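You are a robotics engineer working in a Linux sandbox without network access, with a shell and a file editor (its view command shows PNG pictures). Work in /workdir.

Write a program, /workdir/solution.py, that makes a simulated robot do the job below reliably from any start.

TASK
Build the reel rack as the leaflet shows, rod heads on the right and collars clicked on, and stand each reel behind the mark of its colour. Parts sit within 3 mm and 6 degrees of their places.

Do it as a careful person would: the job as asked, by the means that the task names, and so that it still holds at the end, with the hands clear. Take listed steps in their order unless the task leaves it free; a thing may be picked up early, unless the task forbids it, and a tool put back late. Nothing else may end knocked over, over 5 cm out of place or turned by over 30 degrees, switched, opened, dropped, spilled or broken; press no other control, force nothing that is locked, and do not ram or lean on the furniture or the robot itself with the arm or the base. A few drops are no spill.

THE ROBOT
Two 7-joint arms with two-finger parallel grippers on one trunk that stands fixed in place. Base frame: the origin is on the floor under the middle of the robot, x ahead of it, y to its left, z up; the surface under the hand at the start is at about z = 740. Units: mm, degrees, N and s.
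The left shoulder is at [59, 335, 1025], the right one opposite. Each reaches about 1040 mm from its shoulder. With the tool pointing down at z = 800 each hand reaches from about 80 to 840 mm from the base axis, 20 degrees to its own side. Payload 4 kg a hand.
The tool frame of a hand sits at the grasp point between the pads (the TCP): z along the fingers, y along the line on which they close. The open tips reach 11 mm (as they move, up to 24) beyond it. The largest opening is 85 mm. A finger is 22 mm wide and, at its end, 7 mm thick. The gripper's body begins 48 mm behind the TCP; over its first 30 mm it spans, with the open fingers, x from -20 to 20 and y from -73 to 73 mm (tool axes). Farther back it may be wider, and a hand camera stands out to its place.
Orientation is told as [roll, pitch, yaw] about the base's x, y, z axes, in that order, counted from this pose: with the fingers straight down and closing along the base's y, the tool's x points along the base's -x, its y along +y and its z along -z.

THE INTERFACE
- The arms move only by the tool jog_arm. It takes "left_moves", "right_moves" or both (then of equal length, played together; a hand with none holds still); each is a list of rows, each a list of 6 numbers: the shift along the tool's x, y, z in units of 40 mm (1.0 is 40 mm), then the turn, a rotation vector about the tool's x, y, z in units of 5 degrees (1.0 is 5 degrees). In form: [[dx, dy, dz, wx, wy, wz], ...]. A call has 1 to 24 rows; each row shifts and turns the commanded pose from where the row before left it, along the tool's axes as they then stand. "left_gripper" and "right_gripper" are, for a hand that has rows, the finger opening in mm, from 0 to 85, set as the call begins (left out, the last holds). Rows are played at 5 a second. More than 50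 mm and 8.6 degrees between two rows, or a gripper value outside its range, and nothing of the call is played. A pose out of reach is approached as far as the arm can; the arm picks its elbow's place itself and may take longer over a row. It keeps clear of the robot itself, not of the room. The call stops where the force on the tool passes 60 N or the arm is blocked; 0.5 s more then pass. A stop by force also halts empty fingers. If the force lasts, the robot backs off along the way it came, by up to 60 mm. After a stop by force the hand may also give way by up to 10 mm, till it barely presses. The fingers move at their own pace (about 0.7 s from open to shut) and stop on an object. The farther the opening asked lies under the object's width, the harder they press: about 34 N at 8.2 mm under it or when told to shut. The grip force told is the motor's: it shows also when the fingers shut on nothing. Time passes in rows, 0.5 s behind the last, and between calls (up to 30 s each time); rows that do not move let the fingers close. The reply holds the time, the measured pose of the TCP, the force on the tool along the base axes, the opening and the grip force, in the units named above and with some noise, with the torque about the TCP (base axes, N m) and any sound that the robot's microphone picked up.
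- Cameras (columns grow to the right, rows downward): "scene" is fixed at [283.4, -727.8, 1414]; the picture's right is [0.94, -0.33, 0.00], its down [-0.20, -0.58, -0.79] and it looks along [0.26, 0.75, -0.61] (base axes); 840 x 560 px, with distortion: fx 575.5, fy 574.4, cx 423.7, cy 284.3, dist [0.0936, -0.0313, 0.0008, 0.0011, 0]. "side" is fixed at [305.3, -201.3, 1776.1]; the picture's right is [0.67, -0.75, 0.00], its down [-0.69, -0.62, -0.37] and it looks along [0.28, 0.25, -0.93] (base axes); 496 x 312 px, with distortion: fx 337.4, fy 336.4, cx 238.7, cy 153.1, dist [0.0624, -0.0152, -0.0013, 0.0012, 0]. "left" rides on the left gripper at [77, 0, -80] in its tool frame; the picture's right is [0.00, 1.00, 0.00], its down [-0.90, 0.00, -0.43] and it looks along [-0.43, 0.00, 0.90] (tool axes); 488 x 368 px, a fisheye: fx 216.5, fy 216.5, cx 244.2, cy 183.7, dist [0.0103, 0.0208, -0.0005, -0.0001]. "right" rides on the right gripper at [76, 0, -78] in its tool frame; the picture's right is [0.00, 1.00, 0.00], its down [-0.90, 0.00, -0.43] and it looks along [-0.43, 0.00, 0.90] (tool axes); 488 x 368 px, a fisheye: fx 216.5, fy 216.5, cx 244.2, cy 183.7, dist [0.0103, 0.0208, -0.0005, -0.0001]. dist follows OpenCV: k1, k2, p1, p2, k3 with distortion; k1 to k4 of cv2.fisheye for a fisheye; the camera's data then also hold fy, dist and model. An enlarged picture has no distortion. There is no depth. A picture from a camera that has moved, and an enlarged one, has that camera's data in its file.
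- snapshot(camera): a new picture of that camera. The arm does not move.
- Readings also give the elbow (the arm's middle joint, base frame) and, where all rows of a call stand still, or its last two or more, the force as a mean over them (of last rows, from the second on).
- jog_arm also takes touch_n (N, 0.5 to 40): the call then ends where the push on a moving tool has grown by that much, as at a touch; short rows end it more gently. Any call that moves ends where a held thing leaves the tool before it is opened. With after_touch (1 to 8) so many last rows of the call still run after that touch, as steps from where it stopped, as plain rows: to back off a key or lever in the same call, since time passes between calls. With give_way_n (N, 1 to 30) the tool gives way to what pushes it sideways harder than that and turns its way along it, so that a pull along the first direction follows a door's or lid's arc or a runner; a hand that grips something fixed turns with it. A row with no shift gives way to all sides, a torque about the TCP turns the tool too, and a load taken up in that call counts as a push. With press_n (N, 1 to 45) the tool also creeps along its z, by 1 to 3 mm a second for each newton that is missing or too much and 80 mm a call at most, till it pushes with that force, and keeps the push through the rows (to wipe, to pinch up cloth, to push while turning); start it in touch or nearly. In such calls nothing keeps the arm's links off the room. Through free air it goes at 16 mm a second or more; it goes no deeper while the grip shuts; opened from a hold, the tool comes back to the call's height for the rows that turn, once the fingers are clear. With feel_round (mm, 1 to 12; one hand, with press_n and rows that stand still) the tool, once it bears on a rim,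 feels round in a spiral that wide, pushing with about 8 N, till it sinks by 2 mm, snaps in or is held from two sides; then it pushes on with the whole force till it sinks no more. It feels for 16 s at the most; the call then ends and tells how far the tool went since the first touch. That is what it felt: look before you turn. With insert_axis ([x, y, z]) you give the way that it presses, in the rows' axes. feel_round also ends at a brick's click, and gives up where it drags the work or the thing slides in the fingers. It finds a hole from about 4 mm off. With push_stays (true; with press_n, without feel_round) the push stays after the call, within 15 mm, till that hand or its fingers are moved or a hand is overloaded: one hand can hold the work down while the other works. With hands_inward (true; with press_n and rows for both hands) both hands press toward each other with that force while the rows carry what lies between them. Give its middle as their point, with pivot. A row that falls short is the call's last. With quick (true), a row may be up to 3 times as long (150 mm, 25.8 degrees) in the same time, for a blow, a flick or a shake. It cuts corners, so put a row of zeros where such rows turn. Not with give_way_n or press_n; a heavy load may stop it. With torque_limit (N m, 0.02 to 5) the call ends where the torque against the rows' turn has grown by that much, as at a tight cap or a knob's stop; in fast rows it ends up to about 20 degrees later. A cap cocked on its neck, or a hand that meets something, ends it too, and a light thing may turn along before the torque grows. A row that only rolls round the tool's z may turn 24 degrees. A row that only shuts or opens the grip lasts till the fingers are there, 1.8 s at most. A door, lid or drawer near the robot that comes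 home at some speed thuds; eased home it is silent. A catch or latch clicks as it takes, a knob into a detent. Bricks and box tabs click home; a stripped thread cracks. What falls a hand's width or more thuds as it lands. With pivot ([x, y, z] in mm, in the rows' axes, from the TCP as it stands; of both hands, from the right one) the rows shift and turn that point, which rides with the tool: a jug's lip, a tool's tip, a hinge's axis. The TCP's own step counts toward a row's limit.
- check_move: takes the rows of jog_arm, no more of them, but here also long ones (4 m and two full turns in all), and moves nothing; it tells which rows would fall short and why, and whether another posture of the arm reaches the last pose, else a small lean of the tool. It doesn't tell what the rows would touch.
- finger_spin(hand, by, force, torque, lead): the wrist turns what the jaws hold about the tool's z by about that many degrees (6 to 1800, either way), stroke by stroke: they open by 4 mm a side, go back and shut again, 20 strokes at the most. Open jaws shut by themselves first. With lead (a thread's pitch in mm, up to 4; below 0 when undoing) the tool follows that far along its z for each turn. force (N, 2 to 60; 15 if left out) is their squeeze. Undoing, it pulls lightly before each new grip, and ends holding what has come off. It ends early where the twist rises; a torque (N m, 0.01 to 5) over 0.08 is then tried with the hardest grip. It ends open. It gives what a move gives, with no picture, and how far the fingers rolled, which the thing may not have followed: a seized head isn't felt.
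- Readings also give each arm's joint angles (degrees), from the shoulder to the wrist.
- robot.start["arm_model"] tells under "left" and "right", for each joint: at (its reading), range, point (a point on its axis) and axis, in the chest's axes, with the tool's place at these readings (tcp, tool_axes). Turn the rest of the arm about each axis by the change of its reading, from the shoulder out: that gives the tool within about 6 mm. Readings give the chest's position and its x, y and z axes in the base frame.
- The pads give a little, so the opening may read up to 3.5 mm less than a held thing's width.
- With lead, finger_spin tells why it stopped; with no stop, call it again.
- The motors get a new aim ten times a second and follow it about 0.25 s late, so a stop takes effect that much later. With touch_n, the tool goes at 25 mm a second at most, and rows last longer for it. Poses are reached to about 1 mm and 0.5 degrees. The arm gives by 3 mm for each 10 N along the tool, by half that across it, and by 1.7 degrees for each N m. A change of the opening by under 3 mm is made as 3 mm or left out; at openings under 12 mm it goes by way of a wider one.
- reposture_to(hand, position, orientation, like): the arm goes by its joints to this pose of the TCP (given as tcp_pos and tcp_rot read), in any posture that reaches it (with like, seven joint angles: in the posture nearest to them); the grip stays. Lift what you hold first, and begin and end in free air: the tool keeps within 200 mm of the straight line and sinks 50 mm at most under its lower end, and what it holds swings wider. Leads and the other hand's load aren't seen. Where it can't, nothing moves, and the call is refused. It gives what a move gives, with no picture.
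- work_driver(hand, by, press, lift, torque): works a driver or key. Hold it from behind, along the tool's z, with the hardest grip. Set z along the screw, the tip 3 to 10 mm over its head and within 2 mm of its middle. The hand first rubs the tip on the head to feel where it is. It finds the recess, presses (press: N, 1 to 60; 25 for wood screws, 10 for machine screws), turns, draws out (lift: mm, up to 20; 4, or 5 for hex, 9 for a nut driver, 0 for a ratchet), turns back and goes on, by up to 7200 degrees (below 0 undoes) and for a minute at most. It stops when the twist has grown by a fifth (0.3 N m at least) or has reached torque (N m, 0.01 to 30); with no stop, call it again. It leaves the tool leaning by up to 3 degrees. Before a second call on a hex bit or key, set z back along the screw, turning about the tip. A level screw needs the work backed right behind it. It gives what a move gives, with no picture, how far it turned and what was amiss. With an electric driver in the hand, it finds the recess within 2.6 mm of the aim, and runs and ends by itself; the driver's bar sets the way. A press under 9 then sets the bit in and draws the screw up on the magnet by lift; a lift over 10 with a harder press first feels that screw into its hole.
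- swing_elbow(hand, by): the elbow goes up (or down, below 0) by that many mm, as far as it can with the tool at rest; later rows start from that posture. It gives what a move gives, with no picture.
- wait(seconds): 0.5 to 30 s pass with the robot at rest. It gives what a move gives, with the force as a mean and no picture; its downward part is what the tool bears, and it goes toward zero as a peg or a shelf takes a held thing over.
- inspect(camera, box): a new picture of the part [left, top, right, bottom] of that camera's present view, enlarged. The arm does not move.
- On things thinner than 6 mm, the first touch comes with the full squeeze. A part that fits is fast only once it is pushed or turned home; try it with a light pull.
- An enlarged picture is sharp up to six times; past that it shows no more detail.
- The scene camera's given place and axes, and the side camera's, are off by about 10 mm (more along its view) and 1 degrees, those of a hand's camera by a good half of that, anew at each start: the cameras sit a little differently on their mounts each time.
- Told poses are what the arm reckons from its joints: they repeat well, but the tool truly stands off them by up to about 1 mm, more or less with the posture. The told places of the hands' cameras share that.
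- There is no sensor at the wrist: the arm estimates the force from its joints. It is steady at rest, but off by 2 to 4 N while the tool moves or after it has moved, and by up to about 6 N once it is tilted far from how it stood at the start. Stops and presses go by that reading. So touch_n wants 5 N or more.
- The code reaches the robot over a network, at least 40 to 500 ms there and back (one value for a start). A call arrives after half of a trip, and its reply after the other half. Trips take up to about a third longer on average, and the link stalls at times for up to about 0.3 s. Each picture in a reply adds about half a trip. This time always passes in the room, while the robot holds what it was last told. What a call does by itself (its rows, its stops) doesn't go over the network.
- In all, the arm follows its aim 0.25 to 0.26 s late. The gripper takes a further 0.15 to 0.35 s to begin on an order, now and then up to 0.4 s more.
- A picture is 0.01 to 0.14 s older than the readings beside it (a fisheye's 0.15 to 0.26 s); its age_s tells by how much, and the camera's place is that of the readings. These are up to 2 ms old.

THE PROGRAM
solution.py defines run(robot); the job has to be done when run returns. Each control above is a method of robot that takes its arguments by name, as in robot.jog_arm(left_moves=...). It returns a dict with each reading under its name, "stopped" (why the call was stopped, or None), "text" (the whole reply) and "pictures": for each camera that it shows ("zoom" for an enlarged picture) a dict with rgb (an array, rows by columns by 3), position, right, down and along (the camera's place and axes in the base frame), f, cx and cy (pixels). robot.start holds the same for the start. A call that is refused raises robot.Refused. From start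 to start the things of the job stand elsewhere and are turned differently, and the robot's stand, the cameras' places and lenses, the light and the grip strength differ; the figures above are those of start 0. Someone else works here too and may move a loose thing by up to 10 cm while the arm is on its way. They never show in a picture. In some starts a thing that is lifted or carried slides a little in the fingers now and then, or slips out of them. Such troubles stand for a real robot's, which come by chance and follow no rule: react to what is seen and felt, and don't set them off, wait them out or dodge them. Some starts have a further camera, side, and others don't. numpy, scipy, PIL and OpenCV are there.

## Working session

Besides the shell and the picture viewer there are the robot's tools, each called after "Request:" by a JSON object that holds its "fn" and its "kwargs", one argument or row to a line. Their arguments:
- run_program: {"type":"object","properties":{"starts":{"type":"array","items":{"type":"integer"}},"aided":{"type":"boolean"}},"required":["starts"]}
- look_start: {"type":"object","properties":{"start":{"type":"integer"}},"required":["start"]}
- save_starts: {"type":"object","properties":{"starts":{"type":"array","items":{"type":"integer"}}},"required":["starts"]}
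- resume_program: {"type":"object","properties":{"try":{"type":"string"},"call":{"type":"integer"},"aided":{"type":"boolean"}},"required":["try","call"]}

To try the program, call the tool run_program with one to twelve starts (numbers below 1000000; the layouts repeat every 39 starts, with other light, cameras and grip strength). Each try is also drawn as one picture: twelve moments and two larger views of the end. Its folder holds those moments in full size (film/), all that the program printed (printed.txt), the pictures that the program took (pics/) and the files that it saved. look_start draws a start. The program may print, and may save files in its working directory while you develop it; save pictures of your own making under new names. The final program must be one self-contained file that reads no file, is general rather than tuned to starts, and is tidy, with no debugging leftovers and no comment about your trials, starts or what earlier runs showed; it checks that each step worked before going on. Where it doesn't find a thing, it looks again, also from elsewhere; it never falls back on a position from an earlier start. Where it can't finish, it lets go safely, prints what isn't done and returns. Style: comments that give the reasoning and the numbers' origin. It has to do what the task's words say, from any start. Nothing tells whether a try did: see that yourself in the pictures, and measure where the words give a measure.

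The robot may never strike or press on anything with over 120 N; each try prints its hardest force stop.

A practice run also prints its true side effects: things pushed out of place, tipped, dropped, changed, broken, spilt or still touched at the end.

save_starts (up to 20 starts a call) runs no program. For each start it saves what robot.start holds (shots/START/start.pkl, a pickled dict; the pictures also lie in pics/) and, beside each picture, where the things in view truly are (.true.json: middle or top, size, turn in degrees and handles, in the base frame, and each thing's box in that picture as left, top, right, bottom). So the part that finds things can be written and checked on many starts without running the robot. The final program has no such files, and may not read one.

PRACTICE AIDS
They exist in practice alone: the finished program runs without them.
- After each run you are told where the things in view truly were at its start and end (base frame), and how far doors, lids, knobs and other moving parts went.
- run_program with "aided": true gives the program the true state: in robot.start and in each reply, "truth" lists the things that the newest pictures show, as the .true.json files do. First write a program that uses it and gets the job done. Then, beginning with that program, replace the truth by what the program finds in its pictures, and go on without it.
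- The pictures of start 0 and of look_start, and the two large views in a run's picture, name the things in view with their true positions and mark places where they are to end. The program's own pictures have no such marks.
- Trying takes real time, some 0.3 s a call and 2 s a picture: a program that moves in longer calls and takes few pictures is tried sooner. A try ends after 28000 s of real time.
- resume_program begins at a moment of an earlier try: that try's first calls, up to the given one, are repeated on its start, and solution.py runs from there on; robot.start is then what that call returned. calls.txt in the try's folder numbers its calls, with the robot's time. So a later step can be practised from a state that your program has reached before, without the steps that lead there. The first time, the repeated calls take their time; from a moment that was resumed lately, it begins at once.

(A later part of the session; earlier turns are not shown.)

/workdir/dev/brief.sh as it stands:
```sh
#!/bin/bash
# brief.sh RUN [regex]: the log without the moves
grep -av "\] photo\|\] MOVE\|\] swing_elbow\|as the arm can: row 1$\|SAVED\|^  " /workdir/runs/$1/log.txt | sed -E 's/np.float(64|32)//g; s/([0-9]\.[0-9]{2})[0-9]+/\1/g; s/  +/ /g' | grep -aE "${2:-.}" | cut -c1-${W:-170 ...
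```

```bash
cd /workdir; cat src/70_bench.py src/75_handle.py
```

```text
# ----------------------------------------------------------------------------
# Knowing the table, and getting about over it
# ----------------------------------------------------------------------------

HEADROOM = 9.5  # mm over whatever a hand or its load passes
CREEP = 6.0     # and so much more for a load, which may slide down a little in the fingers
KIT = {**dict.fromkeys(COLOURS, 1), "rod": 2, "divider": 5, "guide": 1, "collar": 2}  # easiest to tell first
PLATE = box([-93, 93], [-91, 58], [PLATE_TOP])


class Bench:
    """Where everything is, how the hands get round it, and how they look at it."""

    def __init__(self, robot):
        self.rig = Rig(robot)
        self.rack, self.load = None, None
        self.loose, self.fitted, self.tote = [], {}, []
        self.disturbed = set()  # the kinds that may no longer lie as they were laid out
        self.misses = collections.defaultdict(list)  # for each kind, where one was expected and couldn't be taken
        self.clutter = np.full(MAP_SIZE, TABLE + 110, np.float32)  # until surveyed: as high as the reels

    def assembly(self):
        held = self.load and self.load.part
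        return [self.rack, *self.fitted.values()] if self.rack and self.rack is not held else []

    def still_loose(self, kind):
        return KIT[kind] - sum(body.kind == kind for body in self.fitted.values())

    def relief(self, margin, without=None):
        return Relief(self.clutter, [body for body in self.loose + self.assembly() if body is not without], margin)

    def crowded(self, hand, poses):
        other = self.rig.other(hand).body()
        return any(overlap(hand.body(T), other, 30.0) for T in poses[::-3])

    def make_room(self, hand, poses):
        if self.crowded(hand, poses):
            if self.load and self.load.hand is not hand:
                raise Setback("the hands are in each other's way")
            self.park(self.rig.other(hand))

    def hop(self, hand, goal, gap):
        """The goals that lead an empty hand straight to the goal or, if anything is in the way, just over it."""
        line = np.array([hand.aim] + hand.path([goal], 8.0))
        lack = HEADROOM - self.relief(8).clearance(swept(line, make_hand(round(max(hand.gap, gap))).skin))
        height = (line[:, 2, 3] + lack).max()
        return [shifted(T, Z * max(height - T[2, 3], 0)) for T in (hand.aim, goal) if lack.max() > 0] + [goal]

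    def travel(self, hand, goal, gap):
        """Goes to the goal. Fingers that stand between things are lifted out before they open."""
        goals = self.hop(hand, goal, gap)
        self.make_room(hand, hand.path(goals, FAST))
        if len(goals) > 1 and gap > hand.gap + 5:
            hand.move(goals.pop(0))
        hand.move(*goals, grip=gap, rest=1)
        hand.raise_elbow()

    def park(self, hand):
        at = np.array([400, hand.side * 430, 1020])
        if np.linalg.norm(hand.T[:3, 3] - at) > 5:
            goal = tool_down(at, heading(at - hand.shoulder) + np.clip(hand.winding(hand.aim), 60, 300))
            hand.move(*self.hop(hand, goal, hand.gap))
            hand.raise_elbow()
        if hand.twisted:
            hand.untwist()

    def carry(self, goal):
        """Takes the load to the goal, slowly and by the way on which it would fall least far: over the table if it can."""
        load, hand, relief = self.load, self.load.hand, self.relief(8)
        held, fingers = apply(load.in_hand, load.shape.skin), make_hand(round(hand.gap)).skin
        start, end = hand.aim[:2, 3], goal[:2, 3]

        def route(via, turning, stride=1):
            """The turning poses along two straight legs, each as low as it may be, and the legs' length."""
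            poses, legs = np.array([hand.aim] + turning), np.cumsum(np.linalg.norm([0 * via, via - start, end - via], axis=1))
            for axis in (0, 1):
                poses[:, axis, 3] = np.interp(np.linspace(0, legs[-1], len(poses)), legs, [start[axis], via[axis], end[axis]])
            points = swept(poses, held[::stride])
            poses[:, 2, 3] += HEADROOM - np.min([relief.clearance(swept(poses, fingers[::stride])), relief.clearance(points) - CREEP,
                                                 points[..., 2].min(1) - TABLE - load.sag], 0)
            return poses, legs[-1]

        def risk(via):
            poses, length = route(via, turning, 5)
            return length * np.mean((swept(poses, held[::5])[..., 2].min(1) - TABLE) ** 2)

        turning = hand.path([goal], FAST, rows=40)
        low = np.maximum(np.minimum(start, end) - 180, WORK_AREA[0] + 90)  # well away from the table's edge
        high = np.minimum(np.maximum(start, end) + 180, WORK_AREA[1] - 90)
        vias = sorted([(start + end) / 2, *grid(*map(np.arange, low, high, (45, 45))).reshape(-1, 2)], key=risk)
        via = next((via for via in vias if all(hand.can_take(T, 6) for T in route(via, turning, 5)[0])), (start + end) / 2)
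        length = np.linalg.norm(via - start) + np.linalg.norm(end - via)
        poses, _ = route(via, hand.path([goal], FAST, rows=int(length / CARRY) + 1))
        # It rises a row before it has to, and no faster than it goes; it doesn't dip under a high goal at the end.
        heights, rows = ndimage.maximum_filter1d(poses[:, 2, 3], 3), np.arange(len(poses))
        heights[-1] = max(heights[-1], goal[2, 3])
        poses[:, 2, 3] = (heights - CARRY * np.abs(rows - rows[:, None])).max(1)
        rise, sink = (np.linspace(a, b, 2 + int(apart(a, b)[0] / CARRY)) for a, b in ((hand.aim, poses[0]), (poses[-1], goal)))
        self.make_room(hand, poses)
        LOG('carry', load.kind, 'via', via, 'length %.0f' % length, 'fall', (swept(poses, held)[..., 2].min(1) - TABLE).round()[::3])
        self.rig.play({hand: [*rise[1:], *poses, *sink, goal]})
        hand.raise_elbow()

    def look(self, hand, points, margin=10.0):
        view = hand.photograph(points, margin)
        view.screens += self.assembly() + ([self.load] if self.load else [])
        return view

    def watch(self, hand, points, toward_eye, distances=(300, 350, 400, 450), margin=10.0):
        """Photographs the points from about that direction, with the least awkward pose of the hand."""
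        target, mount, relief, choices = (points.min(0) + points.max(0)) / 2, hand.mount.T, self.relief(15), []
        for detour in (np.zeros(3), *(angle * way for angle in (12, 24) for way in (X, -X, Y, -Y))):
            ray = -Rotation.from_rotvec(detour, degrees=True).apply(unit(toward_eye))
            for yaw in range(0, 360, 15):
                upright = tool_down((0, 0, 0), yaw)[:3, :3]
                swing = Rotation.align_vectors(ray, upright @ mount[:3, 2])[0].as_rotvec(degrees=True)
                lean = max(np.linalg.norm(swing) - 10, 0)  # 10 degrees off the camera's axis is clear of the fingers
                axes = turn(swing, lean) @ upright
                for distance in distances:
                    T = pose(target - distance * ray - axes @ mount[:3, 3], axes)
                    if lean < 35 and hand.can_take(T):
                        swivel = abs(hand.winding(T) - hand.winding(hand.aim))
                        choices.append((lean + 3 * np.linalg.norm(detour) + 0.1 * swivel + 0.2 * distance, T))
        for _, T in sorted(choices, key=lambda choice: choice[0]):
            if relief.clearance(apply(T, make_hand(85).skin)) > 15 and not (
                    self.load and (self.crowded(hand, [T]) or self.crowded(hand, hand.path(self.hop(hand, T, 85), FAST)))):
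                self.travel(hand, T, 85)
                return self.look(hand, points, margin)
        raise Setback(f"the {hand.name} hand has nowhere to watch from")

    def wide_views(self, thorough=False):
        """Four pictures from 300 mm up that cover the table; if thorough, four more from nearer and farther."""
        views = []
        for hand in self.rig.hands:
            if hand.T[2, 3] < 1000 or hand.side * hand.T[1, 3] < 0 or hand.twisted:
                self.park(hand)
        for x, *ys in [(540, 130, -370), (540, 370, -130)] + thorough * [(400, 220, -220), (660, 220, -220)]:
            self.rig.move_both(*([tool_down((x, y, 1040), 90 * np.sign(y))] for y in ys), rest=1,
                               grips=dict.fromkeys(self.rig.hands, 85))
            for hand, y in zip(self.rig.hands, ys):
                views.append(hand.photograph(box([x - 270, x + 310], [y - 220 * hand.side, y + 180 * hand.side], [TABLE]), 0))
        return views

    def survey(self, views):
        """Finds the rack, all parts that are still loose, and what else stands about."""
        self.follow_rack(views)
        table, earlier, self.loose = Survey(views), self.loose, []
        for kind in KIT:
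            if self.still_loose(kind):
                lies = usual_lies(kind) if kind in self.disturbed else [AS_DELIVERED[kind]]
                count = self.still_loose(kind) + min(len(self.misses[kind]), 2)  # the best ones may be look-alikes
                self.loose += table.parts(lies, count, [part for part in earlier if part.kind == kind], self.assembly() + self.loose)
        self.tote += [part.middle for part in self.loose if part.kind in COLOURS]
        self.clutter = table.clutter(self.assembly() + self.loose, self.tote)
        LOG('survey', [(p.kind, p.lie.steps, *p.middle.round().tolist(), round(float(p.merit), 2)) for p in self.loose], 'rack', self.rack.middle)
        return table

    def follow_rack(self, views):
        """Finds the rack again, wherever it has gone."""
        for view in views:
            view.screens = view.hands + self.assembly() + ([self.load] if self.load else [])
        before = self.rack.T
        if refine(self.rack, views).merit < 0.75:
            self.rack.rest_at(before)
            trials = []
            for T in [before] + [T for view in views for T in guesses(view, self.rack.lie, WORK_AREA, 2)]:
                self.rack.rest_at(T)
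                trials.append((refine(self.rack, views, (8, 6, 4, 3, 2, 1.2, 0.8)).merit, self.rack.T))
            merit, T = max(trials, key=lambda trial: trial[0])
            self.rack.rest_at(T if merit > 0.4 else before)
            if merit <= 0.4:
                raise Setback("the rack is not in sight")
        self.rack.rest_at(self.rack.T)

    def align(self, views):
        """Fits the rack to close pictures. The first one counts as told; the others may err as their arms do."""
        self.rack.rest_at(self.rack.T)
        before = self.rack.T
        for view in views[1:]:
            view.chain[0].sigma = 2 * ARM_ERROR
        agreements = fit([(view, self.rack) for view in views], (6, 4, 2.5, 1.5, 1, 0.6))
        LOG('align', np.round(agreements, 2), twist(inv(before) @ self.rack.T))
        for view in views:
            view.chain[0].sigma = None
        if max(agreements) < 0.6:
            self.rack.rest_at(before)
            raise Setback("the rack is not where it was")

    def calibrate(self):
        """Finds the base, and from three pictures of it with each hand turned differently, where the cameras
        truly sit on the hands (up to 16 mm off their told places) and how the two arms' reckonings differ."""
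        for hand in self.rig.hands:
            hand.mount.T = hand.told_mount
        wide = self.wide_views(thorough="base" in self.disturbed)
        base, views = find_base(wide, WORK_AREA), []
        if base is None:
            raise Setback("the base is not in sight")
        rack = Part(base.lie, level((*base.T[:2, 3], TABLE), heading(base.T[:3, 0])), [30, 30, 0.1, 0.02, 0.02, 8])
        middle = rack.middle * [1, 1, 0] + Z * TABLE
        for hand in self.rig.hands[::-1]:
            self.park(self.rig.other(hand))
            for winding in (90, 180, 270)[::hand.side]:
                T = tool_down(middle + 175 * Z, heading(middle - hand.shoulder) + winding) @ pose((-45, 0, 0))
                hand.move(hand.within_reach(T, middle), rest=1)
                views.append(hand.photograph(base.points, 20))
                seen, tool = find_base(views[-1:], middle[:2] + [[-170], [170]]), views[-1].chain[0]
                if seen is None:
                    raise Setback("the base has moved")
                tool.T, tool.sigma = rack.T @ inv(seen.T) @ tool.T, ARM_ERROR  # the fit starts with the edges in place
        for hand in self.rig.hands:
            hand.mount.sigma = np.array([8, 8, 12, 0.7, 0.7, 0.7])
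        agreements = fit([(view, rack) for view in views], (2, 2, 1.5, 1, 1, 0.6))
        for hand in self.rig.hands:
            hand.mount.sigma = None
        if min(agreements) < 0.75 or max(apart(view.chain[0].first, view.chain[0].T)[0] for view in views) > 3:
            raise Setback("the pictures of the base don't agree")
        for hand in self.rig.hands:
            tools = [view.chain[0] for view in views if view.chain[1] is hand.mount]
            error = np.mean([apply(tool.T @ inv(tool.first), middle) - middle for tool in tools], 0)
            hand.offset, hand.aim = hand.offset + error, shifted(hand.aim, error)
            LOG('offset', hand.name, hand.offset, np.round(agreements, 2))
        self.rack = Part(base.lie, rack.T)
        self.survey(wide)


# ----------------------------------------------------------------------------
# Picking parts up and laying them down
# ----------------------------------------------------------------------------

GUARD = 9.0  # N: a touch that ends a careful move; the reading drifts by up to 4 N


class Handler(Bench):
    def __init__(self, robot):
        super().__init__(robot)
        self.in_work = None  # the part or the load that was handled last

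    def plan(self, part, grips, hands, suits):
        """The best load that a hand can make of the part: in reach, upright, clear of all else, fit for its purpose."""
        reliefs = [self.relief(margin, without=part) for margin in (0, 2, 5)]
        choices = [(angle_between(tool[:3, 2], -Z) + 2 * rank + 0.01 * hand.stretch(tool) + 0.02 * abs(hand.winding(tool) - 180),
                    hand, grip, tool) for rank, grip in enumerate(grips) for tool in grip.tools(part.T) for hand in hands
                   if hand.can_take(tool) and hand.can_take(backed_off(tool, 40))]
        best, least = None, np.inf
        for cost, hand, grip, tool in sorted(choices, key=lambda choice: choice[0]):
            if cost >= least:
                break
            points = swept([backed_off(tool, back) for back in (0, 15, 40)], make_hand(grip.opening).skin)
            tight = sum(relief.clearance(points).min() < 0 for relief in reliefs)
            load = Load(hand, part, grip, tool)
            if tight < 3 and cost + 8 * tight ** 2 < least and suits(load):
                best, least = load, cost + 8 * tight ** 2
        return best

    def find_again(self, part, view):
        """Updates the part from a close picture. A collar is told, and its ends apart, by its seam."""
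        view.screens = [body for body in view.screens if body is not part]
        anchor = apply(part.chain[0].T, part.lie.anchor)
        others = [other for other in self.loose if other is not part]
        found = [seen for seen in find([part.lie], [view], anchor[:2] + [[-24], [24]], 3, [part], close=True)
                 if seen.merit > CLOSE_MERIT[part.kind] and not any(overlap(seen, other, -3.0) for other in others)]
        places = [seen.chain[0].T for seen in found[:1]]
        if places and part.kind == "collar" and part.lie.steps == 0:  # a seam is a tenth darker, and grain a hundredth
            LOG('seam', np.round([seam_depth(view, places[0] @ level((0, 0, 0), yaw) @ part.lie.T) for yaw in (0, 180)], 3))
            places = [T for T in (places[0], places[0] @ level((0, 0, 0), 180)) if seam_depth(view, T @ part.lie.T) > 0.035]
        elif places and part.kind == "collar" and found[0].merit < 0.9:  # on its end, only its outline tells it from a pulley
            places = []
        if len(places) != 1:
            self.misses[part.kind].append(part.middle)
            raise Setback(f"the {part.kind} is not where it seemed to be")
        part.rest_at(places[0])
        LOG('find_again', part.kind, 'merit %.2f' % found[0].merit, part.middle, 'yaw %.1f' % heading(part.T[:3, 0]), 'true', TRUE(part.kind, part.middle))
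        DRAW([view], [part])

    def pick(self, part, plan):
        """Looks at the part from above its grasp and again from just before it, then takes it.
        Tells whether the plan gave a grasp on the part as it turned out to lie."""
        self.in_work, load = part, plan()
        for _ in range(2):  # once more from the new side, if the look has changed the grasp
            if load is None:
                break
            hand, before = load.hand, load
            hover = hand.within_reach(backed_off(load.grasp, HOVER), part.middle)
            lack = HEADROOM - self.relief(8).clearance(apply(hover, make_hand(85).skin))
            self.travel(hand, shifted(hover, Z * max(lack, 0)), 85)
            self.find_again(part, self.look(hand, part.points, 25))
            load = plan()
            if load and load.hand is hand and apart(before.grasp, load.grasp)[1] < 20:
                break
        if load is None:
            return False
        hand, tool, grip = load.hand, load.grasp, load.grip
        LOG('grasp', hand.name, twist(inv(tool_down(tool[:3, 3], lean_and_yaw(tool)[1])) @ tool)[3:], 'width', grip.width)
        depth = finger_tip(grip.width) - apply(load.in_hand, part.shape.skin)[:, 2].min()
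        hand.set_grip(grip.opening)
        self.travel(hand, backed_off(tool, min(depth + 14, 70)), grip.opening)
        if part.kind != "rod" and agreement(self.look(hand, part.points), part, 2.0) < 0.35:
            raise Setback(f"the {part.kind} has moved")
        if hand.move(tool, step=SLOW, rest=1, touch_n=GUARD):
            raise Setback(f"the fingers met something on the way to the {part.kind}")
        hand.set_grip(0)
        if not -4 < hand.gap - grip.width < 2:  # the pads give a little
            raise Setback(f"the fingers closed to {hand.gap:.1f} mm on the {part.kind}")
        self.in_work = self.load = load
        self.loose = [other for other in self.loose if other is not part]
        return True

    def release(self):
        """Opens no wider than the part's neighbours allow, and draws back to where the camera sees it."""
        load, hand = self.load, self.load.hand
        self.in_work, self.load = Part(load.part.lie, load.T @ inv(load.part.lie.T)), None
        hand.set_grip(min(load.grip.opening, hand.gap + (4 if load.kind in COLOURS else 8)))
        hand.resync()
        hand.move(backed_off(hand.aim, 30), step=2 * SLOW)
        hand.move(hand.within_reach(backed_off(hand.aim, HOVER - 30), self.in_work.middle), rest=1)

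    def laying(self, load, places):
        """The most upright pose of the tool that lays the load at one of the places, and that place; or None."""
        choices = [(angle_between(tool[:3, 2], -Z) + 0.05 * abs(load.hand.winding(tool) - 180) + 0.2 * rank, tool, place)
                   for rank, place in enumerate(places) for tool in load.tools_for(place.T)
                   if load.hand.can_take(tool) and load.hand.can_take(backed_off(tool, 40))]
        relief = choices and self.relief(5, without=load.part)
        for _, tool, place in sorted(choices, key=lambda choice: choice[0]):
            if relief.clearance(apply(tool, make_hand(load.grip.opening).skin)) > 0:
                return tool, place
        return None

    def set_down(self, tool, place):
        """Lowers the load onto the table by touch. A hand that is relieved of the base's 7 N feels that, too."""
        hand, part = self.load.hand, self.load.part
        self.carry(shifted(tool, Z * (HEADROOM + self.load.sag)))
        hand.move(shifted(tool, -0.5 * Z), step=3.0, rest=1, touch_n=GUARD + 6 * (part is self.rack))
        self.release()
        if part is self.rack:
            part.rest_at(place.T)
        else:
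            self.loose.append(place)

    def study(self, kind, site):
        """The parts of a kind that lie near the site in any way, as two close pictures show them."""
        reach = 60 + np.ptp(SHAPES[kind].skin, axis=0).max() / 2
        points = [*site[:2], TABLE + 20] + box([-reach, reach], [-reach, reach], [0])
        hand = self.rig.left if site[1] > -100 else self.rig.right
        views = [self.watch(hand, points, eye) for eye in ((-0.1, 0.5 * hand.side, 1), (-0.45, -0.35 * hand.side, 1))]
        found = find_fallen(kind, views, site[:2] + [[-reach], [reach]])
        LOG('study', kind, site, [(p.lie.steps, p.middle.round(), round(float(p.merit), 2)) for p in found], 'true', TRUE(kind, site))
        DRAW(views, found[:1])
        # A rod may stick in the rack's holes.
        others = [other for other in self.loose if other.kind != kind] + self.assembly() * (kind != "rod")
        found = [part for part in found if part.merit > CLOSE_MERIT[kind] + 0.1 and part.points[:, 2].min() > TABLE - 4
                 and not any(overlap(part, other, -9 if other is self.rack else -5) for other in others)]
        return [part for part in found if part.merit > 0.7 * found[0].merit]  # a ghost fits only one of the pictures
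```

```bash
cd /workdir; cat src/80_job.py
```

```text
# ----------------------------------------------------------------------------
# Building the rack
# ----------------------------------------------------------------------------

TRIES = 7  # for each step


class Job(Handler):
    def __init__(self, robot):
        super().__init__(robot)
        self.placed = self.checked = False
        self.retreat = None  # where a hand that is pushing a part home would draw back to
        self.suspects = []   # kinds and places of the parts that have to be looked for closely

    # ---- the base

    def rack_place(self, without=None):
        """A place before the robot, marks toward it, with room for the hands to bring rods and collars; or None.
        Farther to the right than y = -180, the left hand doesn't reach the last bay."""
        parts = [part for part in self.loose if part is not without]
        now, later = Relief(self.clutter, parts, 14), Relief(self.clutter, [part for part in parts if part.kind != "divider"], 6)
        footprint = grid(np.arange(-93, 94, 6), np.arange(-91, 59, 6), [1]).reshape(-1, 3)
        lanes = grid(np.arange(-160, 345, 6), np.arange(-60, 61, 6), [12]).reshape(-1, 3)
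        spots = grid(np.arange(350, 560, 10), np.arange(-180, 60, 10), [TABLE]).reshape(-1, 3)
        for spot in spots[np.argsort(np.hypot(2 * (spots[:, 0] - 420), spots[:, 1] + 100))]:
            T = level(spot, -90)
            if now.clearance(apply(T, footprint)) > 0 and later.clearance(apply(T, lanes)) > 0:
                return Part(self.rack.lie, T)
        return None

    def clear_room(self):
        """Lays aside a part that is in the way of every place for the rack."""
        for part in self.loose:
            room = self.rack_place(without=part)
            if room and self.lay_aside(part, room, room):
                return
        raise Setback("there is no room to build the rack")

    def bring_base(self):
        places = [self.rack_place()]
        if places == [None]:
            return self.clear_room()
        if not self.load and not self.pick(self.rack, lambda: self.plan(
                self.rack, GRIPS["base"], self.rig.hands, lambda load: self.laying(load, places))):
            raise Setback("a neighbour of the base had to be laid aside" if self.unblock(self.rack, places[0])
                          else "there is no good grasp on the base")
        hand, laying = self.load.hand, self.laying(self.load, places)
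        if laying is None:
            raise Setback("the base's place is out of reach")
        self.set_down(*laying)
        hand.set_grip(85)
        self.find_again(self.rack, self.look(hand, self.rack.points, 25))
        if apart(self.rack.T, places[0].T)[1] > 5:
            raise Setback("the base has turned in the fingers")
        self.placed = True

    # ---- fetching a part for its seat

    def seat_tool(self, load, seat, back=0.0):
        """The tool's pose that has the load so far before its seat."""
        tools = load.tools_for(self.rack.T @ seat.T)
        tool = max(tools, key=lambda T: T[:3, 0] @ self.rack.T[:3, :3] @ seat.camera)
        return shifted(tool, -back * self.rack.T[:3, :3] @ seat.way)

    def suits(self, load, seat):
        """Whether the hand can put its load into the seat, and keeps off the rack with it."""
        hand, tool = load.hand, self.seat_tool(load, seat)
        return (hand.name == seat.hand and load.grip in GRIPS[seat.kind] and angle_between(tool[:3, 2], -Z) < 36
                and hand.can_take(tool) and hand.can_take(self.seat_tool(load, seat, seat.standoff))
                and not any(overlap(hand.body(tool, load.grip.width), body, 0.7) for body in self.assembly()))

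    def plan_for(self, part, seat):
        return self.plan(part, GRIPS[part.kind], [getattr(self.rig, seat.hand)], lambda load: self.suits(load, seat))

    def plan_relay(self, part, places):
        grips = OTHER_GRIPS.get(part.kind, []) + GRIPS[part.kind]
        return self.plan(part, grips, self.rig.hands, lambda load: self.laying(load, places))

    def relay(self, part, places):
        """Lays the part at one of the places and gives it as it lies there; None if there is no grasp for that."""
        if not self.pick(part, lambda: self.plan_relay(part, places)):
            return None
        tool, place = self.laying(self.load, places)
        self.set_down(tool, place)
        return place

    def lay_aside(self, part, blocked, rack):
        """Lays a part whose turn hasn't come away from what it blocks, and out of the hands' way at the rack's place.
        Tells whether it could."""
        def suitable(place):
            x, y, _ = apply(inv(rack.T), place.points).T
            return (((x < -250) | (y > 110)).all() and np.linalg.norm(place.points - blocked.middle, axis=1).min() > 160
                    and (not self.placed or self.plan_for(place, seat)))

        seat = next(seat for seat in SEATS if seat.kind == part.kind)
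        places = filter(suitable, self.free_places(part, seat, LIES[part.kind][0]))
        return self.relay(part, list(itertools.islice(places, 24))) is not None

    def unblock(self, part, rack):
        """Lays aside the nearest neighbour that may keep the hands from the part. Tells whether there was one."""
        def distance(other):
            return np.linalg.norm((other.points - part.middle)[:, :2], axis=1).min()

        near = [other for other in self.loose if other is not part and other.kind != "collar" and distance(other) < 110]
        return any(self.lay_aside(other, part, rack) for other in sorted(near, key=distance))

    def free_places(self, part, seat, lie):
        """Where the part could lie so with room for the fingers round it, the handiest for the seat's hand first."""
        relief = self.relief(45, without=part)
        spots = grid(np.arange(340, 640, 40), np.arange(-380, 380, 40), [TABLE]).reshape(-1, 3)
        handy = (500, 110) if seat.hand == "left" else (540, -330)
        yaws = heading((self.rack.T @ seat.T)[:3, 0]) + np.array([0, 45, -45, 90, -90, 135, -135, 180])
        places = (Part(lie, level(spot, yaw)) for spot in sorted(spots, key=lambda spot: np.linalg.norm(spot[:2] - handy)) for yaw in yaws)
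        return (place for place in places if relief.clearance(place.points + Z) > 0)

    def resting_places(self, part, seat, steps):
        """Free places where the part could lie so many steps from upright, and be taken on from there."""
        onward = self.resting_places(part, seat, steps - 1) if steps else None
        return list(itertools.islice((place for place in self.free_places(part, seat, LIES[part.kind][steps])
                                      if (self.plan_relay(place, onward) if steps else self.plan_for(place, seat))), 12))

    def fetch(self, seat):
        """Takes the nearest part for the seat. One that can't be taken as the seat needs is first laid on a free
        spot, and turned over on the way if it has fallen."""
        def distance(part):
            misses = sum(np.linalg.norm(part.middle - miss) < 15 for miss in self.misses[seat.kind])
            return np.hypot(*((part.middle - self.rack.middle)[:2] * [0.5, 1])) + 150 * misses

        parts, stuck = sorted((part for part in self.loose if part.kind == seat.kind), key=distance), []
        if not parts:
            raise Setback(f"no {seat.kind} is in sight")
        for part in parts[:self.still_loose(seat.kind)]:
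            for _ in range(5):
                if self.pick(part, lambda: self.plan_for(part, seat)):
                    return
                laid = self.relay(part, self.resting_places(part, seat, max(part.lie.steps - 1, 0)))
                if laid is None:
                    break
                part = laid
            stuck.append(part)
        if any(self.unblock(part, self.rack) for part in stuck):
            raise Setback(f"a neighbour of the {seat.name} had to be laid aside")
        self.misses[seat.kind] += [part.middle for part in stuck]
        raise Setback(f"there is no good grasp on the {seat.name}")

    def put_aside(self, seat):
        """Lays the load on a free spot: upright if the hand can, else just as it is held."""
        load = self.load
        as_held = Lie(load.kind, load.T[:3, :3], max(load.points[:, 2].min() - load.hand.body().points[:, 2].min() + 3, 0))
        laying = (self.laying(load, self.resting_places(load.part, seat, 0))
                  or self.laying(load, list(itertools.islice(self.free_places(load.part, seat, as_held), 200))))
        if laying is None:
            raise Setback(f"there is no free spot for the {seat.kind}")
        self.set_down(*laying)

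    # ---- putting a part into its seat

    def approach(self, seat):
        """Brings the load before its seat. Dividers and reels come from behind, in their own plane:
        if one slips there, it doesn't fall across the others."""
        load, hand = self.load, self.load.hand
        goal, relief = self.seat_tool(load, seat, seat.standoff), self.relief(8)
        for length in seat.lanes:
            lane = length * self.rack.T[:3, 1]
            behind = shifted(goal, lane)
            if hand.can_take(behind, 6) and relief.clearance(apply(behind @ load.in_hand, load.shape.skin)) > HEADROOM:
                break
        else:
            return self.carry(goal)
        self.carry(behind)
        self.align([self.look(hand, apply(self.rack.T, PLATE), 0)])
        goal = self.seat_tool(load, seat, seat.standoff)
        self.make_room(hand, [goal])
        hand.move(shifted(goal, lane), goal, step=CARRY, rest=1)

    def measure(self, seat):
        """Finds the rack, and how the load lies in the fingers, in the same pictures of both hands."""
        load, hand, plate = self.load, self.load.hand, apply(self.rack.T, PLATE)
        self.rack.rest_at(self.rack.T)
        rack_before, load_before = self.rack.T, load.T
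        views = [] if load.kind == "rod" else [self.look(hand, load.points) if load.kind == "collar" else self.look(hand, plate, 0)]
        reach = 90 if load.kind in COLOURS + ("guide",) else 70
        points = plate if load.kind == "collar" else apply(load.T, seat.leads).mean(0) + box([-reach, reach], [-reach, reach], [0])
        for eye in seat.eyes:
            views.append(self.watch(self.rig.other(hand), points, self.rack.T[:3, :3] @ eye))
            views[-1].chain[0].sigma = ARM_ERROR * (1 if load.kind == "collar" else 2)
        rack_seen = fit([(view, self.rack) for view in views], (9, 6, 4, 2.5, 1.5, 1, 0.6))
        if load.kind == "rod":
            for view in views:
                view.screens = view.hands + self.loose
            T, gleam = locate_shaft(views, load.T)
            load.seen_at(T)
            load_seen = [2 * gleam]  # a gleam stands out by 0.4 or more
        else:
            showing = views[:1] if load.kind == "collar" else views  # from the other hand, the fingers hide a collar
            load.search(showing)
            load_seen = fit([(view, load) for view in showing] + [(view, self.rack) for view in views],
                            (1.5, 1, 0.6))[:len(showing)]
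        LOG('measure', seat.name, np.round(rack_seen, 2), np.round(load_seen, 2), 'slide', twist(inv(load.chain[1].first) @ load.chain[1].T), 'rack', twist(inv(rack_before) @ self.rack.T))
        DRAW(views, [self.rack, load])
        if max(rack_seen) < 0.65 or max(load_seen) < 0.5 or min(load_seen) < 0.25:  # a black edge may be lost in shadow
            self.rack.rest_at(rack_before)
            load.seen_at(load_before)
            raise Setback("the rack is not where it was" if max(rack_seen) < 0.65 else f"the {seat.name} is not held as it was")

    def line_up(self, seat):
        """Holds the load just before its seat, and corrects till the pictures ask for little more."""
        load, hand = self.load, self.load.hand
        if apart(hand.T, self.seat_tool(load, seat, seat.standoff))[0] > 15:
            self.approach(seat)
        for _ in range(3):
            self.measure(seat)
            if not self.suits(load, seat):
                raise Setback(f"the {seat.name} can't go in as it is held")
            goal = self.seat_tool(load, seat, seat.standoff)
            shift, angle = apart(hand.T, goal)
            hand.settle(goal, apply(load.in_hand, seat.leads))
            if shift < 5 and angle < 2.5:
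                return
        raise Setback(f"the {seat.name} doesn't come to rest before its seat")

    def brace(self, seat):
        """Sets the free hand's fingers behind what the push would drive away: the left wall or the rod's head."""
        hand, out = self.rig.other(self.load.hand), self.rack.T[:3, :3] @ seat.way
        x, y, gap = (-WALL_OUTSIDE - 11.5, 0, 22) if seat.kind == "rod" else (WALL_OUTSIDE + HEAD_LENGTH + 11.5, seat.T[1, 3], 0)
        tool = tool_down(apply(self.rack.T, (x, y, ROD_Z - 7 + finger_tip(gap))), heading(-out))
        self.travel(hand, shifted(tool, 22 * out), gap)
        hand.move(tool, step=3.0, rest=1, touch_n=GUARD)

    def push_home(self, seat):
        load, hand = self.load, self.load.hand
        tool, way = self.seat_tool(load, seat), self.rack.T[:3, :3] @ seat.way
        sideways = seat.way[2] == 0
        home = shifted(hand.aim, way * ((tool[:3, 3] - hand.aim[:3, 3]) @ way))

        def short():
            return (home[:3, 3] - hand.T[:3, 3]) @ way

        self.retreat = shifted(home, -seat.standoff * way)
        if sideways:
            self.brace(seat)
        hand.move(shifted(home, (3.5 if sideways else 1.5) * way), step=4.0, rest=1, touch_n=6 if load.kind in COLOURS else GUARD + 3)
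        LOG('short %.1f' % short(), 'side', twist(inv(tool) @ hand.T))
        if load.kind not in ROUND and 4 < short() < 12:  # it stands on the slot's rim or on the pegs
            hand.move(rest=2, press_n=12, feel_round=3, insert_axis=(way @ hand.aim[:3, :3]).tolist(), pressing=True)
            hand.resync()
            LOG('felt round, short %.1f' % short(), 'side', twist(inv(tool) @ hand.T))
        if short() > (8 if load.kind in COLOURS + ("collar",) else 4):  # a reel may have slid down in the fingers
            raise Setback(f"the {seat.name} did not go in")
        if load.kind == "collar":
            self.click_on(way)
        elif load.kind not in ROUND:
            hand.move(shifted(hand.aim, 8 * way), hand.aim, step=1.5, pressing=True)  # about 20 N
        LOG('pushed %.1f' % short())
        self.fitted[seat.name], self.retreat = Fitted(seat, self.rack), None
        self.release()
        self.in_work = None
        if sideways:
            other = self.rig.other(hand)
            other.move(shifted(other.T, 15 * way), step=SLOW)

    def click_on(self, way):
        """Squeezes the collar and the rod together between both hands. It snaps at about 26 N, and the arms give
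        by 6 mm for each 10 N."""
        left, right = self.rig.hands
        slack = {left: left.aim, right: right.aim}
        for depth in range(11, 28, 4):
            self.rig.move_both([shifted(slack[left], depth * way)], [shifted(slack[right], -depth * way)], 2.0, rest=2, pressing=True)
            snapped = "snap" in str(self.rig.reading.get("heard"))
            LOG('squeeze', depth, left.read("force"), right.read("force"), snapped)
            if snapped or abs(left.read("force") @ way) > 40:
                break
        self.rig.move_both([slack[left]], [slack[right]], SLOW, rest=1, pressing=True)
        if not snapped:
            raise Setback("the collar did not click")

    def sits(self, seat, views):
        """Whether aligned pictures show the seat's part in it; None if they show too little of that place."""
        body = Body(SHAPES[seat.kind], Link(self.rack.T), Link(seat.T, [6 if seat.kind == "rod" else 2] + [2] * 5))
        for view in views:
            view.screens = view.hands + [self.rack] + [other for other in self.fitted.values() if other.seat is not seat]
        views = [view for view in views if len(visible_edges(view, body)[0]) > 12]
        if not views:
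            return None
        agreements = fit([(view, body) for view in views])
        LOG('sits', seat.name, np.round(agreements, 2), twist(inv(seat.T) @ body.chain[1].T), 'true', TRUE(seat.kind, body.middle))
        DRAW(views, [self.rack, body])
        return bool(max(agreements) > 0.5 and seat.holds(body.chain[1].T))

    def fill(self, seat):
        if self.load and not self.suits(self.load, seat):
            self.put_aside(seat)
        if self.load is None:
            self.fetch(seat)
        load, hand = self.load, self.load.hand
        depth, *off = apply(inv(self.rack.T @ seat.T), load.T[:3, 3])
        if seat.way[2] == 0 and -depth < seat.standoff - 11 and np.hypot(*off) < 12:
            hand.move(self.seat_tool(load, seat, -depth), step=2.0, rest=1, pressing=True)  # it is already part way in
        else:
            self.line_up(seat)
        self.push_home(seat)
        hand.set_grip(85)
        points = self.fitted[seat.name].points
        views = [self.look(hand, np.vstack([points, self.rack.points]), 0)]
        if seat.way[2]:
            views.append(self.look(self.rig.other(hand), points, 25))
        self.align(views)
        if seat.kind != "collar" and not self.sits(seat, views):  # for a collar, the click is the proof
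            raise Setback(f"the {seat.name} does not sit right")

    def check_rack(self):
        """Looks at the rack from both sides, and gives the seats whose parts have left them."""
        points = np.vstack([body.points for body in self.assembly()])
        views = [self.watch(hand, points, self.rack.T[:3, :3] @ (-0.6 * hand.side, -0.3, 1), (350, 400, 450))
                 for hand in self.rig.hands]
        self.align(views)
        locked = ["collar"] + ["divider" for body in self.fitted.values() if body.kind == "rod"]  # these can't come out
        return [body.seat for body in self.fitted.values() if body.kind not in locked and self.sits(body.seat, views) is False]

    def finish(self):
        if self.check_rack():
            raise Setback("a part has left its seat")
        self.checked = True

    # ---- getting over setbacks

    def withdraw(self):
        """Gets both hands out from between things. A part that is still held stays in the fingers."""
        if self.load and not self.load.hand.pinching:
            self.load = None
        if self.in_work and not self.load and self.in_work.kind != "base":
            self.suspects.append((self.in_work.kind, self.in_work.middle))
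            self.in_work = None
        for hand in self.rig.hands:
            hand.resync()
            hand.raise_elbow()
        for hand in self.rig.hands:
            if self.load and self.load.hand is hand:
                if self.retreat is not None:
                    hand.move(self.retreat, step=SLOW, rest=1)
            elif hand.T[2, 3] < TABLE + 150:
                if hand.pinching:
                    hand.set_grip(hand.gap + 8)
                hand.move(hand.within_reach(backed_off(hand.aim, 40), hand.aim[:3, 3]), step=2 * SLOW)
        self.retreat = None

    def recover(self, seat, count):
        """After the first setback with a part in hand, only the rack is looked for; after the second, the part is
        laid down. Without a load, the whole table is looked at afresh."""
        self.withdraw()
        if self.load and seat:
            other = self.rig.other(self.load.hand)
            self.park(other)
            self.follow_rack([self.watch(other, self.rack.points, (0, 0.6 * other.side, 1), (400, 450, 500), 110)])
            if count % 2 == 0:
                self.put_aside(seat)
                self.withdraw()
        if self.load or not self.rack:
            return
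        views = self.wide_views(thorough=count > 1)
        table = self.survey(views)
        if self.fitted:
            for gone in self.check_rack():
                self.suspects.append((gone.kind, self.fitted.pop(gone.name).middle))
        for kind, site in self.suspects[-3:]:
            self.account_for(kind, site)
        self.suspects = [(kind, site) for kind, site in self.suspects[-3:] if self.missing(kind)]
        self.clutter = table.clutter(self.assembly() + self.loose, self.tote)

    def missing(self, kind):
        return sum(part.kind == kind for part in self.loose) < self.still_loose(kind)

    def account_for(self, kind, site):
        """Looks closely for a part that was last seen at the site. It may have fallen into its seat."""
        nearest = min((part.middle for part in self.loose if part.kind == kind), default=site,
                      key=lambda middle: np.linalg.norm((middle - site)[:2]))
        if not self.missing(kind) and np.linalg.norm((nearest - site)[:2]) < 150:
            site = nearest
        found = self.study(kind, site)
        self.loose = [other for other in self.loose if other.kind != kind or not any(overlap(part, other, 8.0) for part in found)]
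        for part in found:
            seats = [seat for seat in SEATS if seat.kind == kind != "collar" and seat.name not in self.fitted
                     and seat.holds(inv(self.rack.T) @ part.T)]
            if seats:
                self.fitted[seats[0].name] = Fitted(seats[0], self.rack)
            elif self.missing(kind) or kind == "collar":
                self.loose.append(part)

    def next_step(self):
        """The name, the seat and the method of what is to be done next, or None."""
        if self.rack is None:
            return "finding the parts", None, self.calibrate
        if not self.placed:
            return "placing the base", None, self.bring_base
        for seat in SEATS:
            if seat.name not in self.fitted:
                return seat.name, seat, lambda: self.fill(seat)
        return None if self.checked else ("the last check", None, self.finish)

    def build(self):
        setbacks, shaken = collections.Counter(), False
        while step := self.next_step():
            name, seat, method = step
            try:
                if shaken:
                    self.recover(seat, setbacks[name])
                else:
                    SAVE(self, name)
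                    method()
                    self.in_work = None
                shaken = False
            except Setback as setback:
                print(f"{name}: {setback}")
                LOG('SETBACK', name, setback)
                setbacks[name] += 1
                shaken = True
                self.disturbed.add(seat.kind if seat else "base")
                if setbacks[name] == TRIES:
                    return

    def leave(self):
        """Lowers whatever is still held till it touches, lets go, and takes both hands away."""
        self.withdraw()
        if self.load:
            hand = self.load.hand
            hand.move(shifted(hand.aim, Z * (TABLE - self.load.points[:, 2].min())), step=3.0, touch_n=GUARD)
            self.release()
        for hand in self.rig.hands:
            self.park(hand)


def run(robot):
    job = Job(robot)
    try:
        job.build()
    finally:
        try:
            job.leave()
        except Setback as setback:
            print(f"the hands could not be taken away: {setback}")
    undone = [seat.name for seat in SEATS if seat.name not in job.fitted] + ["the last check"] * (not job.checked)
    print("Not done: " + ", ".join(undone) if undone else "The rack is built and the reels stand in it.")
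```

```bash
cd /workdir; ls runs/023_start50; ls runs/023_start50/pics | head -40; cat dev/tcast.py; cat dev/t41.py; cat dev/st.py; cat dev/m.py; ls dev
```

```text
calls.txt
film
film.png
log.txt
o
pics
printed.txt
solution.py
st
v
000_left.json
000_left.png
000_right.json
000_right.png
000_scene.json
000_scene.png
000_side.json
000_side.png
004_zoom.json
004_zoom.png
005_zoom.json
005_zoom.png
008_zoom.json
008_zoom.png
009_zoom.json
009_zoom.png
013_zoom.json
013_zoom.png
015_zoom.json
015_zoom.png
018_zoom.json
018_zoom.png
023_zoom.json
023_zoom.png
026_zoom.json
026_zoom.png
028_zoom.json
028_zoom.png
031_zoom.json
031_zoom.png
034_zoom.json
034_zoom.png
047_zoom.json
047_zoom.png
052_zoom.json
052_zoom.png
056_zoom.json
056_zoom.png
061_zoom.json
061_zoom.png
exec(open('st.py').read())
def one(f):
    d=pickle.load(open(f,'rb')); d['rgb']=cv2.imread(f[:-3]+'png')[...,::-1].copy(); return d
def mode(rgb):
    p=cv2.resize(rgb.astype('f4'),None,fx=1/8,fy=1/8,interpolation=cv2.INTER_AREA).reshape(-1,3); p=p[p.mean(1)>0.4*np.percentile(p.mean(1),95)]
    c=p/p.mean(1,keepdims=True); s=c[::17]; n=(np.abs(s[:,None]-c).max(2)<0.012).sum(1); m=s[n.argmax()]
    for _ in range(3): m=c[np.abs(c-m).max(1)<0.02].mean(0)
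    return m,(np.abs(c-m).max(1)<0.02).mean()
if __name__=='__main__':
  for run in sorted(os.listdir('/workdir/runs')):
    if run[:3] not in sys.argv[1].split(','): continue
    W=[one(f) for f in sorted(glob.glob(f'/workdir/runs/{run}/v/*.pkl'))[:4]]
    print(run,'  '.join('%s %s %.2f'%(d['hand'][0],np.round(1000*(mode(d['rgb'])[0]-d['cast'])).astype(int),mode(d['rgb'])[1]) for d in W))
exec(open('st.py').read())
run,i,kind=sys.argv[1],int(sys.argv[2]),sys.argv[3]
job=state(run,i)
seat=next(s for s in SEATS if s.name not in job.fitted)
for part in [p for p in job.loose if p.kind==kind][:2]:
  print(part.middle,heading(part.T[:3,0]),part.lie.steps,seat.name)
  reliefs=[job.relief(m,without=part) for m in (0,2,5)]
  for rank,grip in enumerate(OTHER_GRIPS.get(kind,[])+GRIPS[kind]):
    rows=[]; n=0
    for tool in grip.tools(part.T):
        n+=1
        for hand in job.rig.hands:
            ok=hand.can_take(tool) and hand.can_take(backed_off(tool,40))
            if not ok: continue
            points=swept([backed_off(tool,b) for b in (0,15,40)],make_hand(grip.opening).skin)
            c=[r.clearance(points).min() for r in reliefs]
            P=points.reshape(-1,3); cells=(P[:,:2]-MAP_CORNER).astype(int).clip(0,MAP_SIZE-1); d=P[:,2]-reliefs[0].top[cells[:,0],cells[:,1]]
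            rows.append((round(c[0],1),hand.name,lean_and_yaw(tool),P[d.argmin()].round(),job.suits(Load(hand,part,grip,tool),seat)))
    rows.sort(key=lambda r:-r[0]); print(rank,n,len(rows)); [print('  ',r) for r in rows[:3]]
mapimg(job).resize((1080,630)).save('/workdir/tmp/map.png')
# loads a saved job state offline
exec(open('/workdir/dev/tk.py').read())
def LOG(*a): print(*a)
def DRAW(*a): pass
def TRUE(*a): pass
def _named():
    g=globals(); t={('class',k):v for k,v in g.items() if isinstance(v,type) and v.__module__==Job.__module__}
    t.update({('shape',k):v for k,v in SHAPES.items()})
    t.update({('lie',k,i):l for k,v in LIES.items() for i,l in enumerate(v)})
    t.update({('deliv',k):v for k,v in AS_DELIVERED.items() if v not in LIES[k]})
    t.update({('grip',k,i):l for k,v in GRIPS.items() for i,l in enumerate(v)})
    t.update({('ogrip',k,i):l for k,v in OTHER_GRIPS.items() for i,l in enumerate(v)})
    t.update({('seat',s.name):s for s in SEATS}); t[('robot',)]=None
    return t
def state(run,i=1):
    t=_named()
    class U(pickle.Unpickler):
        def persistent_load(self,k): return t[k]
    f=sorted(glob.glob(f'/workdir/runs/{run}/st/*'))[i]
    job=U(open(f,'rb')).load()['job']; job.clutter=job.clutter.repeat(MAP_CELL,0).repeat(MAP_CELL,1); return job
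def mapimg(job):
    im=np.clip((job.clutter-TABLE)*4,0,255).astype('u1'); im=np.dstack([im]*3)
    R=Relief(np.zeros_like(job.clutter),job.loose+job.assembly(),0).top>0; im[R,1]=160
    return Image.fromarray(im[::-1,::-1])
#!/usr/bin/env python3
# m.py RUN item... : montage of v/NNN.png (number) or o/NNN.jpg (oNNN) or film/ (fN) into tmp/m.png
import sys,glob
from PIL import Image
import os
if os.path.exists("/workdir/tmp/m.png"): os.remove("/workdir/tmp/m.png")
run=sys.argv[1]; fs=[]
for a in sys.argv[2:]:
    r=run
    if ':' in a: r,a=a.split(':')
    b='/workdir/runs/'+r
    fs.append(glob.glob(b+'/o/%03d.jpg'%int(a[1:]))[0] if a[0]=='o' else glob.glob(b+'/film/%02d_*'%int(a[1:]))[0] if a[0]=='f' else b+'/v/%03d.png'%int(a))
cols=1 if len(fs)==1 else 2 if len(fs) in(2,4) else 3 if len(fs)<10 else 4; w=488 if cols<3 else 420 if cols==3 else 320
if len(fs)==1: w=800
M=Image.new('RGB',(w*cols,w*((len(fs)+cols-1)//cols)))
for i,f in enumerate(fs):
    im=Image.open(f).convert('RGB'); k=w/max(im.size); M.paste(im.resize((int(im.size[0]*k),int(im.size[1]*k)),Image.LANCZOS),((i%cols)*w,(i//cols)*w))
M.save('/workdir/tmp/m.png')
arm.py
brief.sh
build.sh
data.py
dbg1.py
dbg2.py
dbg3.py
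dbg4.py
dbg5.py
dbg6.py
dry.py
ed.py
exp_job.py
exp_survey.py
fit5.py
fit_base.py
fit_base2.py
fit_parts.py
fit_parts2.py
fit_parts3.py
fit_parts4.py
hooks.py
lib0.py
list.py
m.py
mont.py
p1.py
patchA.py
rect.py
res.sh
rodprof.py
rodprof2.py
seams.py
seams2.py
slips.py
st.py
t1.py
t2.py
t40.py
t41.py
t48.py
tcast.py
test_calib.py
test_collar.py
test_find.py
test_rod.py
test_rod2.py
test_rod3.py
test_rod4.py
test_rod5.py
test_survey.py
tk.py
```

```bash
cd /workdir; W=200 dev/brief.sh 023_start50 | head -70; cat dev/exp_job.py; cat dev/build.sh dev/res.sh
```

```text
[0 0s] ===== finding the parts cpu 1 rss 97
[22 44s] offset left [-0.66 0.07 -0. ] [1. 1. 1. 1. 1. 1.]
[22 44s] offset right [0.65 0.04 0. ] [1. 1. 1. 1. 1. 1.]
[22 44s] survey [('green', 0, 669.0, 228.0, 793.0, 0.91), ('red', 0, 673.0, 278.0, 793.0, 0.71), ('blue', 0, 680.0, 380.0, 793.0, 0.86), ('yellow', 0, 676.0, 330.0, 793.0, 0.87), ('rod', 0, 560.0, -27
[22 44s] ===== placing the base cpu 22 rss 327
[24 64s] find_again base merit 1.00 [486.11 2.28 764.5 ] yaw 23.8 true None
[24 64s] grasp left [ 0. 0. -0.] width 60.2
[27 67s] second look base 1.00
[29 73s] carry base via [460.88 -47.3 ] length 116 fall [18. 18. 18. 18. 18. 20.]
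[37 86s] find_again base merit 1.00 [ 434.72 -100.44 764.5 ] yaw -90.1 true None
[37 86s] ===== divider 1 cpu 23 rss 327
[41 95s] find_again divider merit 1.00 [521.99 146.36 771. ] yaw 109.2 true None
[41 95s] grasp left [ 0. 0. -0.] width 12
[44 98s] second look divider 1.00
[46 102s] carry divider via [548.84 59.55] length 182 fall [32. 32. 32. 33. 48.]
[48 107s] align [1.] [ 1.69 -0.06 0.18 0. 0.01 -0.02]
[52 113s] measure divider 1 [1. 0.86] [0.85 0.95] slide [ 1.01 1.04 -0.08 0.64 0.66 -0.08] rack [-0.66 -0.1 -0.4 -0.1 0.04 0.02]
[57 120s] short 0.5 side [-0.01 -0.38 -0.54 0.3 0.26 -0.04]
[58 124s] pushed 0.2
[64 130s] align [1. 1.] [-0.15 0.03 0.08 -0.04 0. 0.02]
[64 130s] sits divider 1 [0.57 0.88] [-0.16 0.48 0.45 0.26 0.39 0.07] true None
[64 130s] ===== divider 2 cpu 24 rss 327
[66 133s] find_again divider merit 1.00 [404.74 209.56 771. ] yaw 55.4 true None
[66 133s] grasp left [0. 0. 0.] width 12
[69 136s] second look divider 1.00
[72 143s] carry divider via [585. -19.72] length 337 fall [32. 32. 32. 32. 32. 32. 32. 32.]
[75 150s] align [1.] [ 1.45 -0.48 0.05 -0.03 0.02 -0.05]
[79 156s] measure divider 2 [1. 0.93] [0.95 0.95] slide [-1.38 1.01 -0.29 0.52 0.47 -0.16] rack [-1.37 0.04 -0.2 -0.09 0.01 0.01]
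[81 161s] short 0.0 side [ 0.11 0.16 -0.01 0.12 0.26 0.26]
[82 164s] pushed -0.2
[88 170s] align [1. 0.91] [-0.15 0.12 -0.02 -0.05 0.03 0.01]
[88 170s] sits divider 2 [0.94 0.84] [ 0.33 0.07 -1.73 -0.74 0.03 0.01] true None
[88 170s] ===== divider 3 cpu 25 rss 327
[90 174s] find_again divider merit 1.00 [527.8 205.88 771. ] yaw 107.7 true None
[90 174s] grasp left [ 0. 0. -0.] width 12
[93 178s] second look divider 1.00
[96 184s] carry divider via [585. -56.48] length 314 fall [32. 32. 32. 32. 32. 32. 32.]
[99 191s] align [1.] [ 1.2 -0.3 0.07 -0.06 -0.01 0.02]
[103 197s] measure divider 3 [1. 0.87] [0.94 0.92] slide [ 0.8 0.99 0.08 0.26 0.49 -0.26] rack [-0.94 0.08 0.05 -0.01 -0.04 -0.06]
[108 205s] short -0.3 side [-0.06 0.24 0.34 0.21 0.3 0.12]
[109 208s] pushed -0.4
[115 214s] align [1. 0.9] [-0.22 0.01 -0.07 -0.05 -0.02 0.05]
[115 214s] sits divider 3 [0.94 0.81] [ 0.43 0.33 -1.42 0.2 -0.01 -0.01] true None
[115 214s] ===== divider 4 cpu 27 rss 327
[117 217s] find_again divider merit 1.00 [444.14 307.47 771. ] yaw 119.0 true None
[117 217s] grasp left [ 0. 0. -0.] width 12
[120 221s] second look divider 1.00
[123 227s] carry divider via [585. -48.11] length 473 fall [32. 32. 32. 32. 32. 32. 32. 34. 32. 32. 48.]
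[126 236s] align [1.] [ 1.28 -0.47 0.13 -0.03 -0.01 -0.01]
[130 242s] measure divider 4 [1. 0.87] [0.95 0.91] slide [-0.41 0.84 0.17 0.51 0.62 0.19] rack [-1.45 0.28 -0.32 -0.04 0.02 0.02]
[135 250s] short 0.7 side [-0.24 -0.04 -0.68 0.28 0.15 0.03]
[136 253s] pushed 0.3
[142 260s] align [0.96 0.85] [ 0.18 -0.3 -0.01 -0.06 0. 0.01]
[142 260s] sits divider 4 [0.9 0.81] [-0.02 0.31 -1.51 0.12 0.08 0.38] true None
[142 260s] ===== divider 5 cpu 28 rss 327
[144 264s] find_again divider merit 0.96 [401.65 380.46 771. ] yaw 103.8 true None
[144 264s] grasp left [0. 0. 0.] width 12
[147 267s] second look divider 1.00
[150 274s] carry divider via [630. -84.71] length 719 fall [32. 32. 32. 32. 32. 32. 32. 32. 32. 32. 32. 32. 71. 87. 87. 62.]
[156 290s] measure divider 5 [0.99 0.87] [0.92 0.91] slide [ 0.32 0.86 -0.2 0.65 0.69 -0.01] rack [ 0.28 -0.33 0.16 -0.05 0.06 -0.08]
[161 297s] short -0.3 side [-0.49 -0.5 0.28 0.39 0.14 0.06]
[162 300s] pushed -0.6
[168 307s] align [0.99 0.88] [-0.11 -0.15 0.07 -0.04 0.01 0.08]
[168 307s] sits divider 5 [0.65 0.61] [ 0.65 0.04 -0.55 0.54 -0.41 0.19] true None
[168 307s] ===== back rod cpu 29 rss 327
[168 307s] SETBACK back rod there is no good grasp on the back rod
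[177 326s] survey [('green', 0, 669.0, 228.0, 793.0, 0.93), ('red', 0, 672.0, 279.0, 793.0, 0.72), ('blue', 0, 679.0, 381.0, 793.0, 0.85), ('yellow', 0, 676.0, 330.0, 793.0, 0.89), ('rod', 0, 561.0, -
[184 360s] align [0.98 0.8 ] [-1.31 1.99 0.19 -0.02 -0.02 0.11]
[184 360s] sits divider 1 [0.89 0.92] [ 0.59 0.62 -0.12 -0.02 -0.17 0.01] true None
[184 360s] sits divider 2 [0.87 0.8 ] [ 0.8 0.66 0.01 0.16 -0.29 -0.12] true None
def run(robot):
    job=RESUME(robot)
    try:
        if job is None: job=Job(robot)
        _state['job']=job
        try: job.build()
        finally: job.leave()
        print('undone',[s.name for s in SEATS if s.name not in job.fitted],'checked',job.checked)
    except Exception as e:
        LOG(_tb.format_exc()); print('FAIL',_state['n'],repr(e)[:200])
    print('cpu %.0f'%_tm.process_time())
#!/bin/bash
# build.sh [extra dev files...]: no argument gives the final file
cd /workdir
if [ $# -eq 0 ]; then cat src/*.py | grep -vE '^\s*(LOG|DRAW|SAVE)\(' > solution.py; else cat src/*.py dev/hooks.py "$@" > solution.py; fi
python3 -m py_compile solution.py && wc -l solution.py
#!/bin/bash
# res.sh RUN CALL: the next resumed try of that start loads the state saved at that call
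ls /workdir/runs/$1/st/$(printf %03d $2)_* > /workdir/tmp/resume_${1##*start}; cat /workdir/tmp/resume_${1##*start}
```

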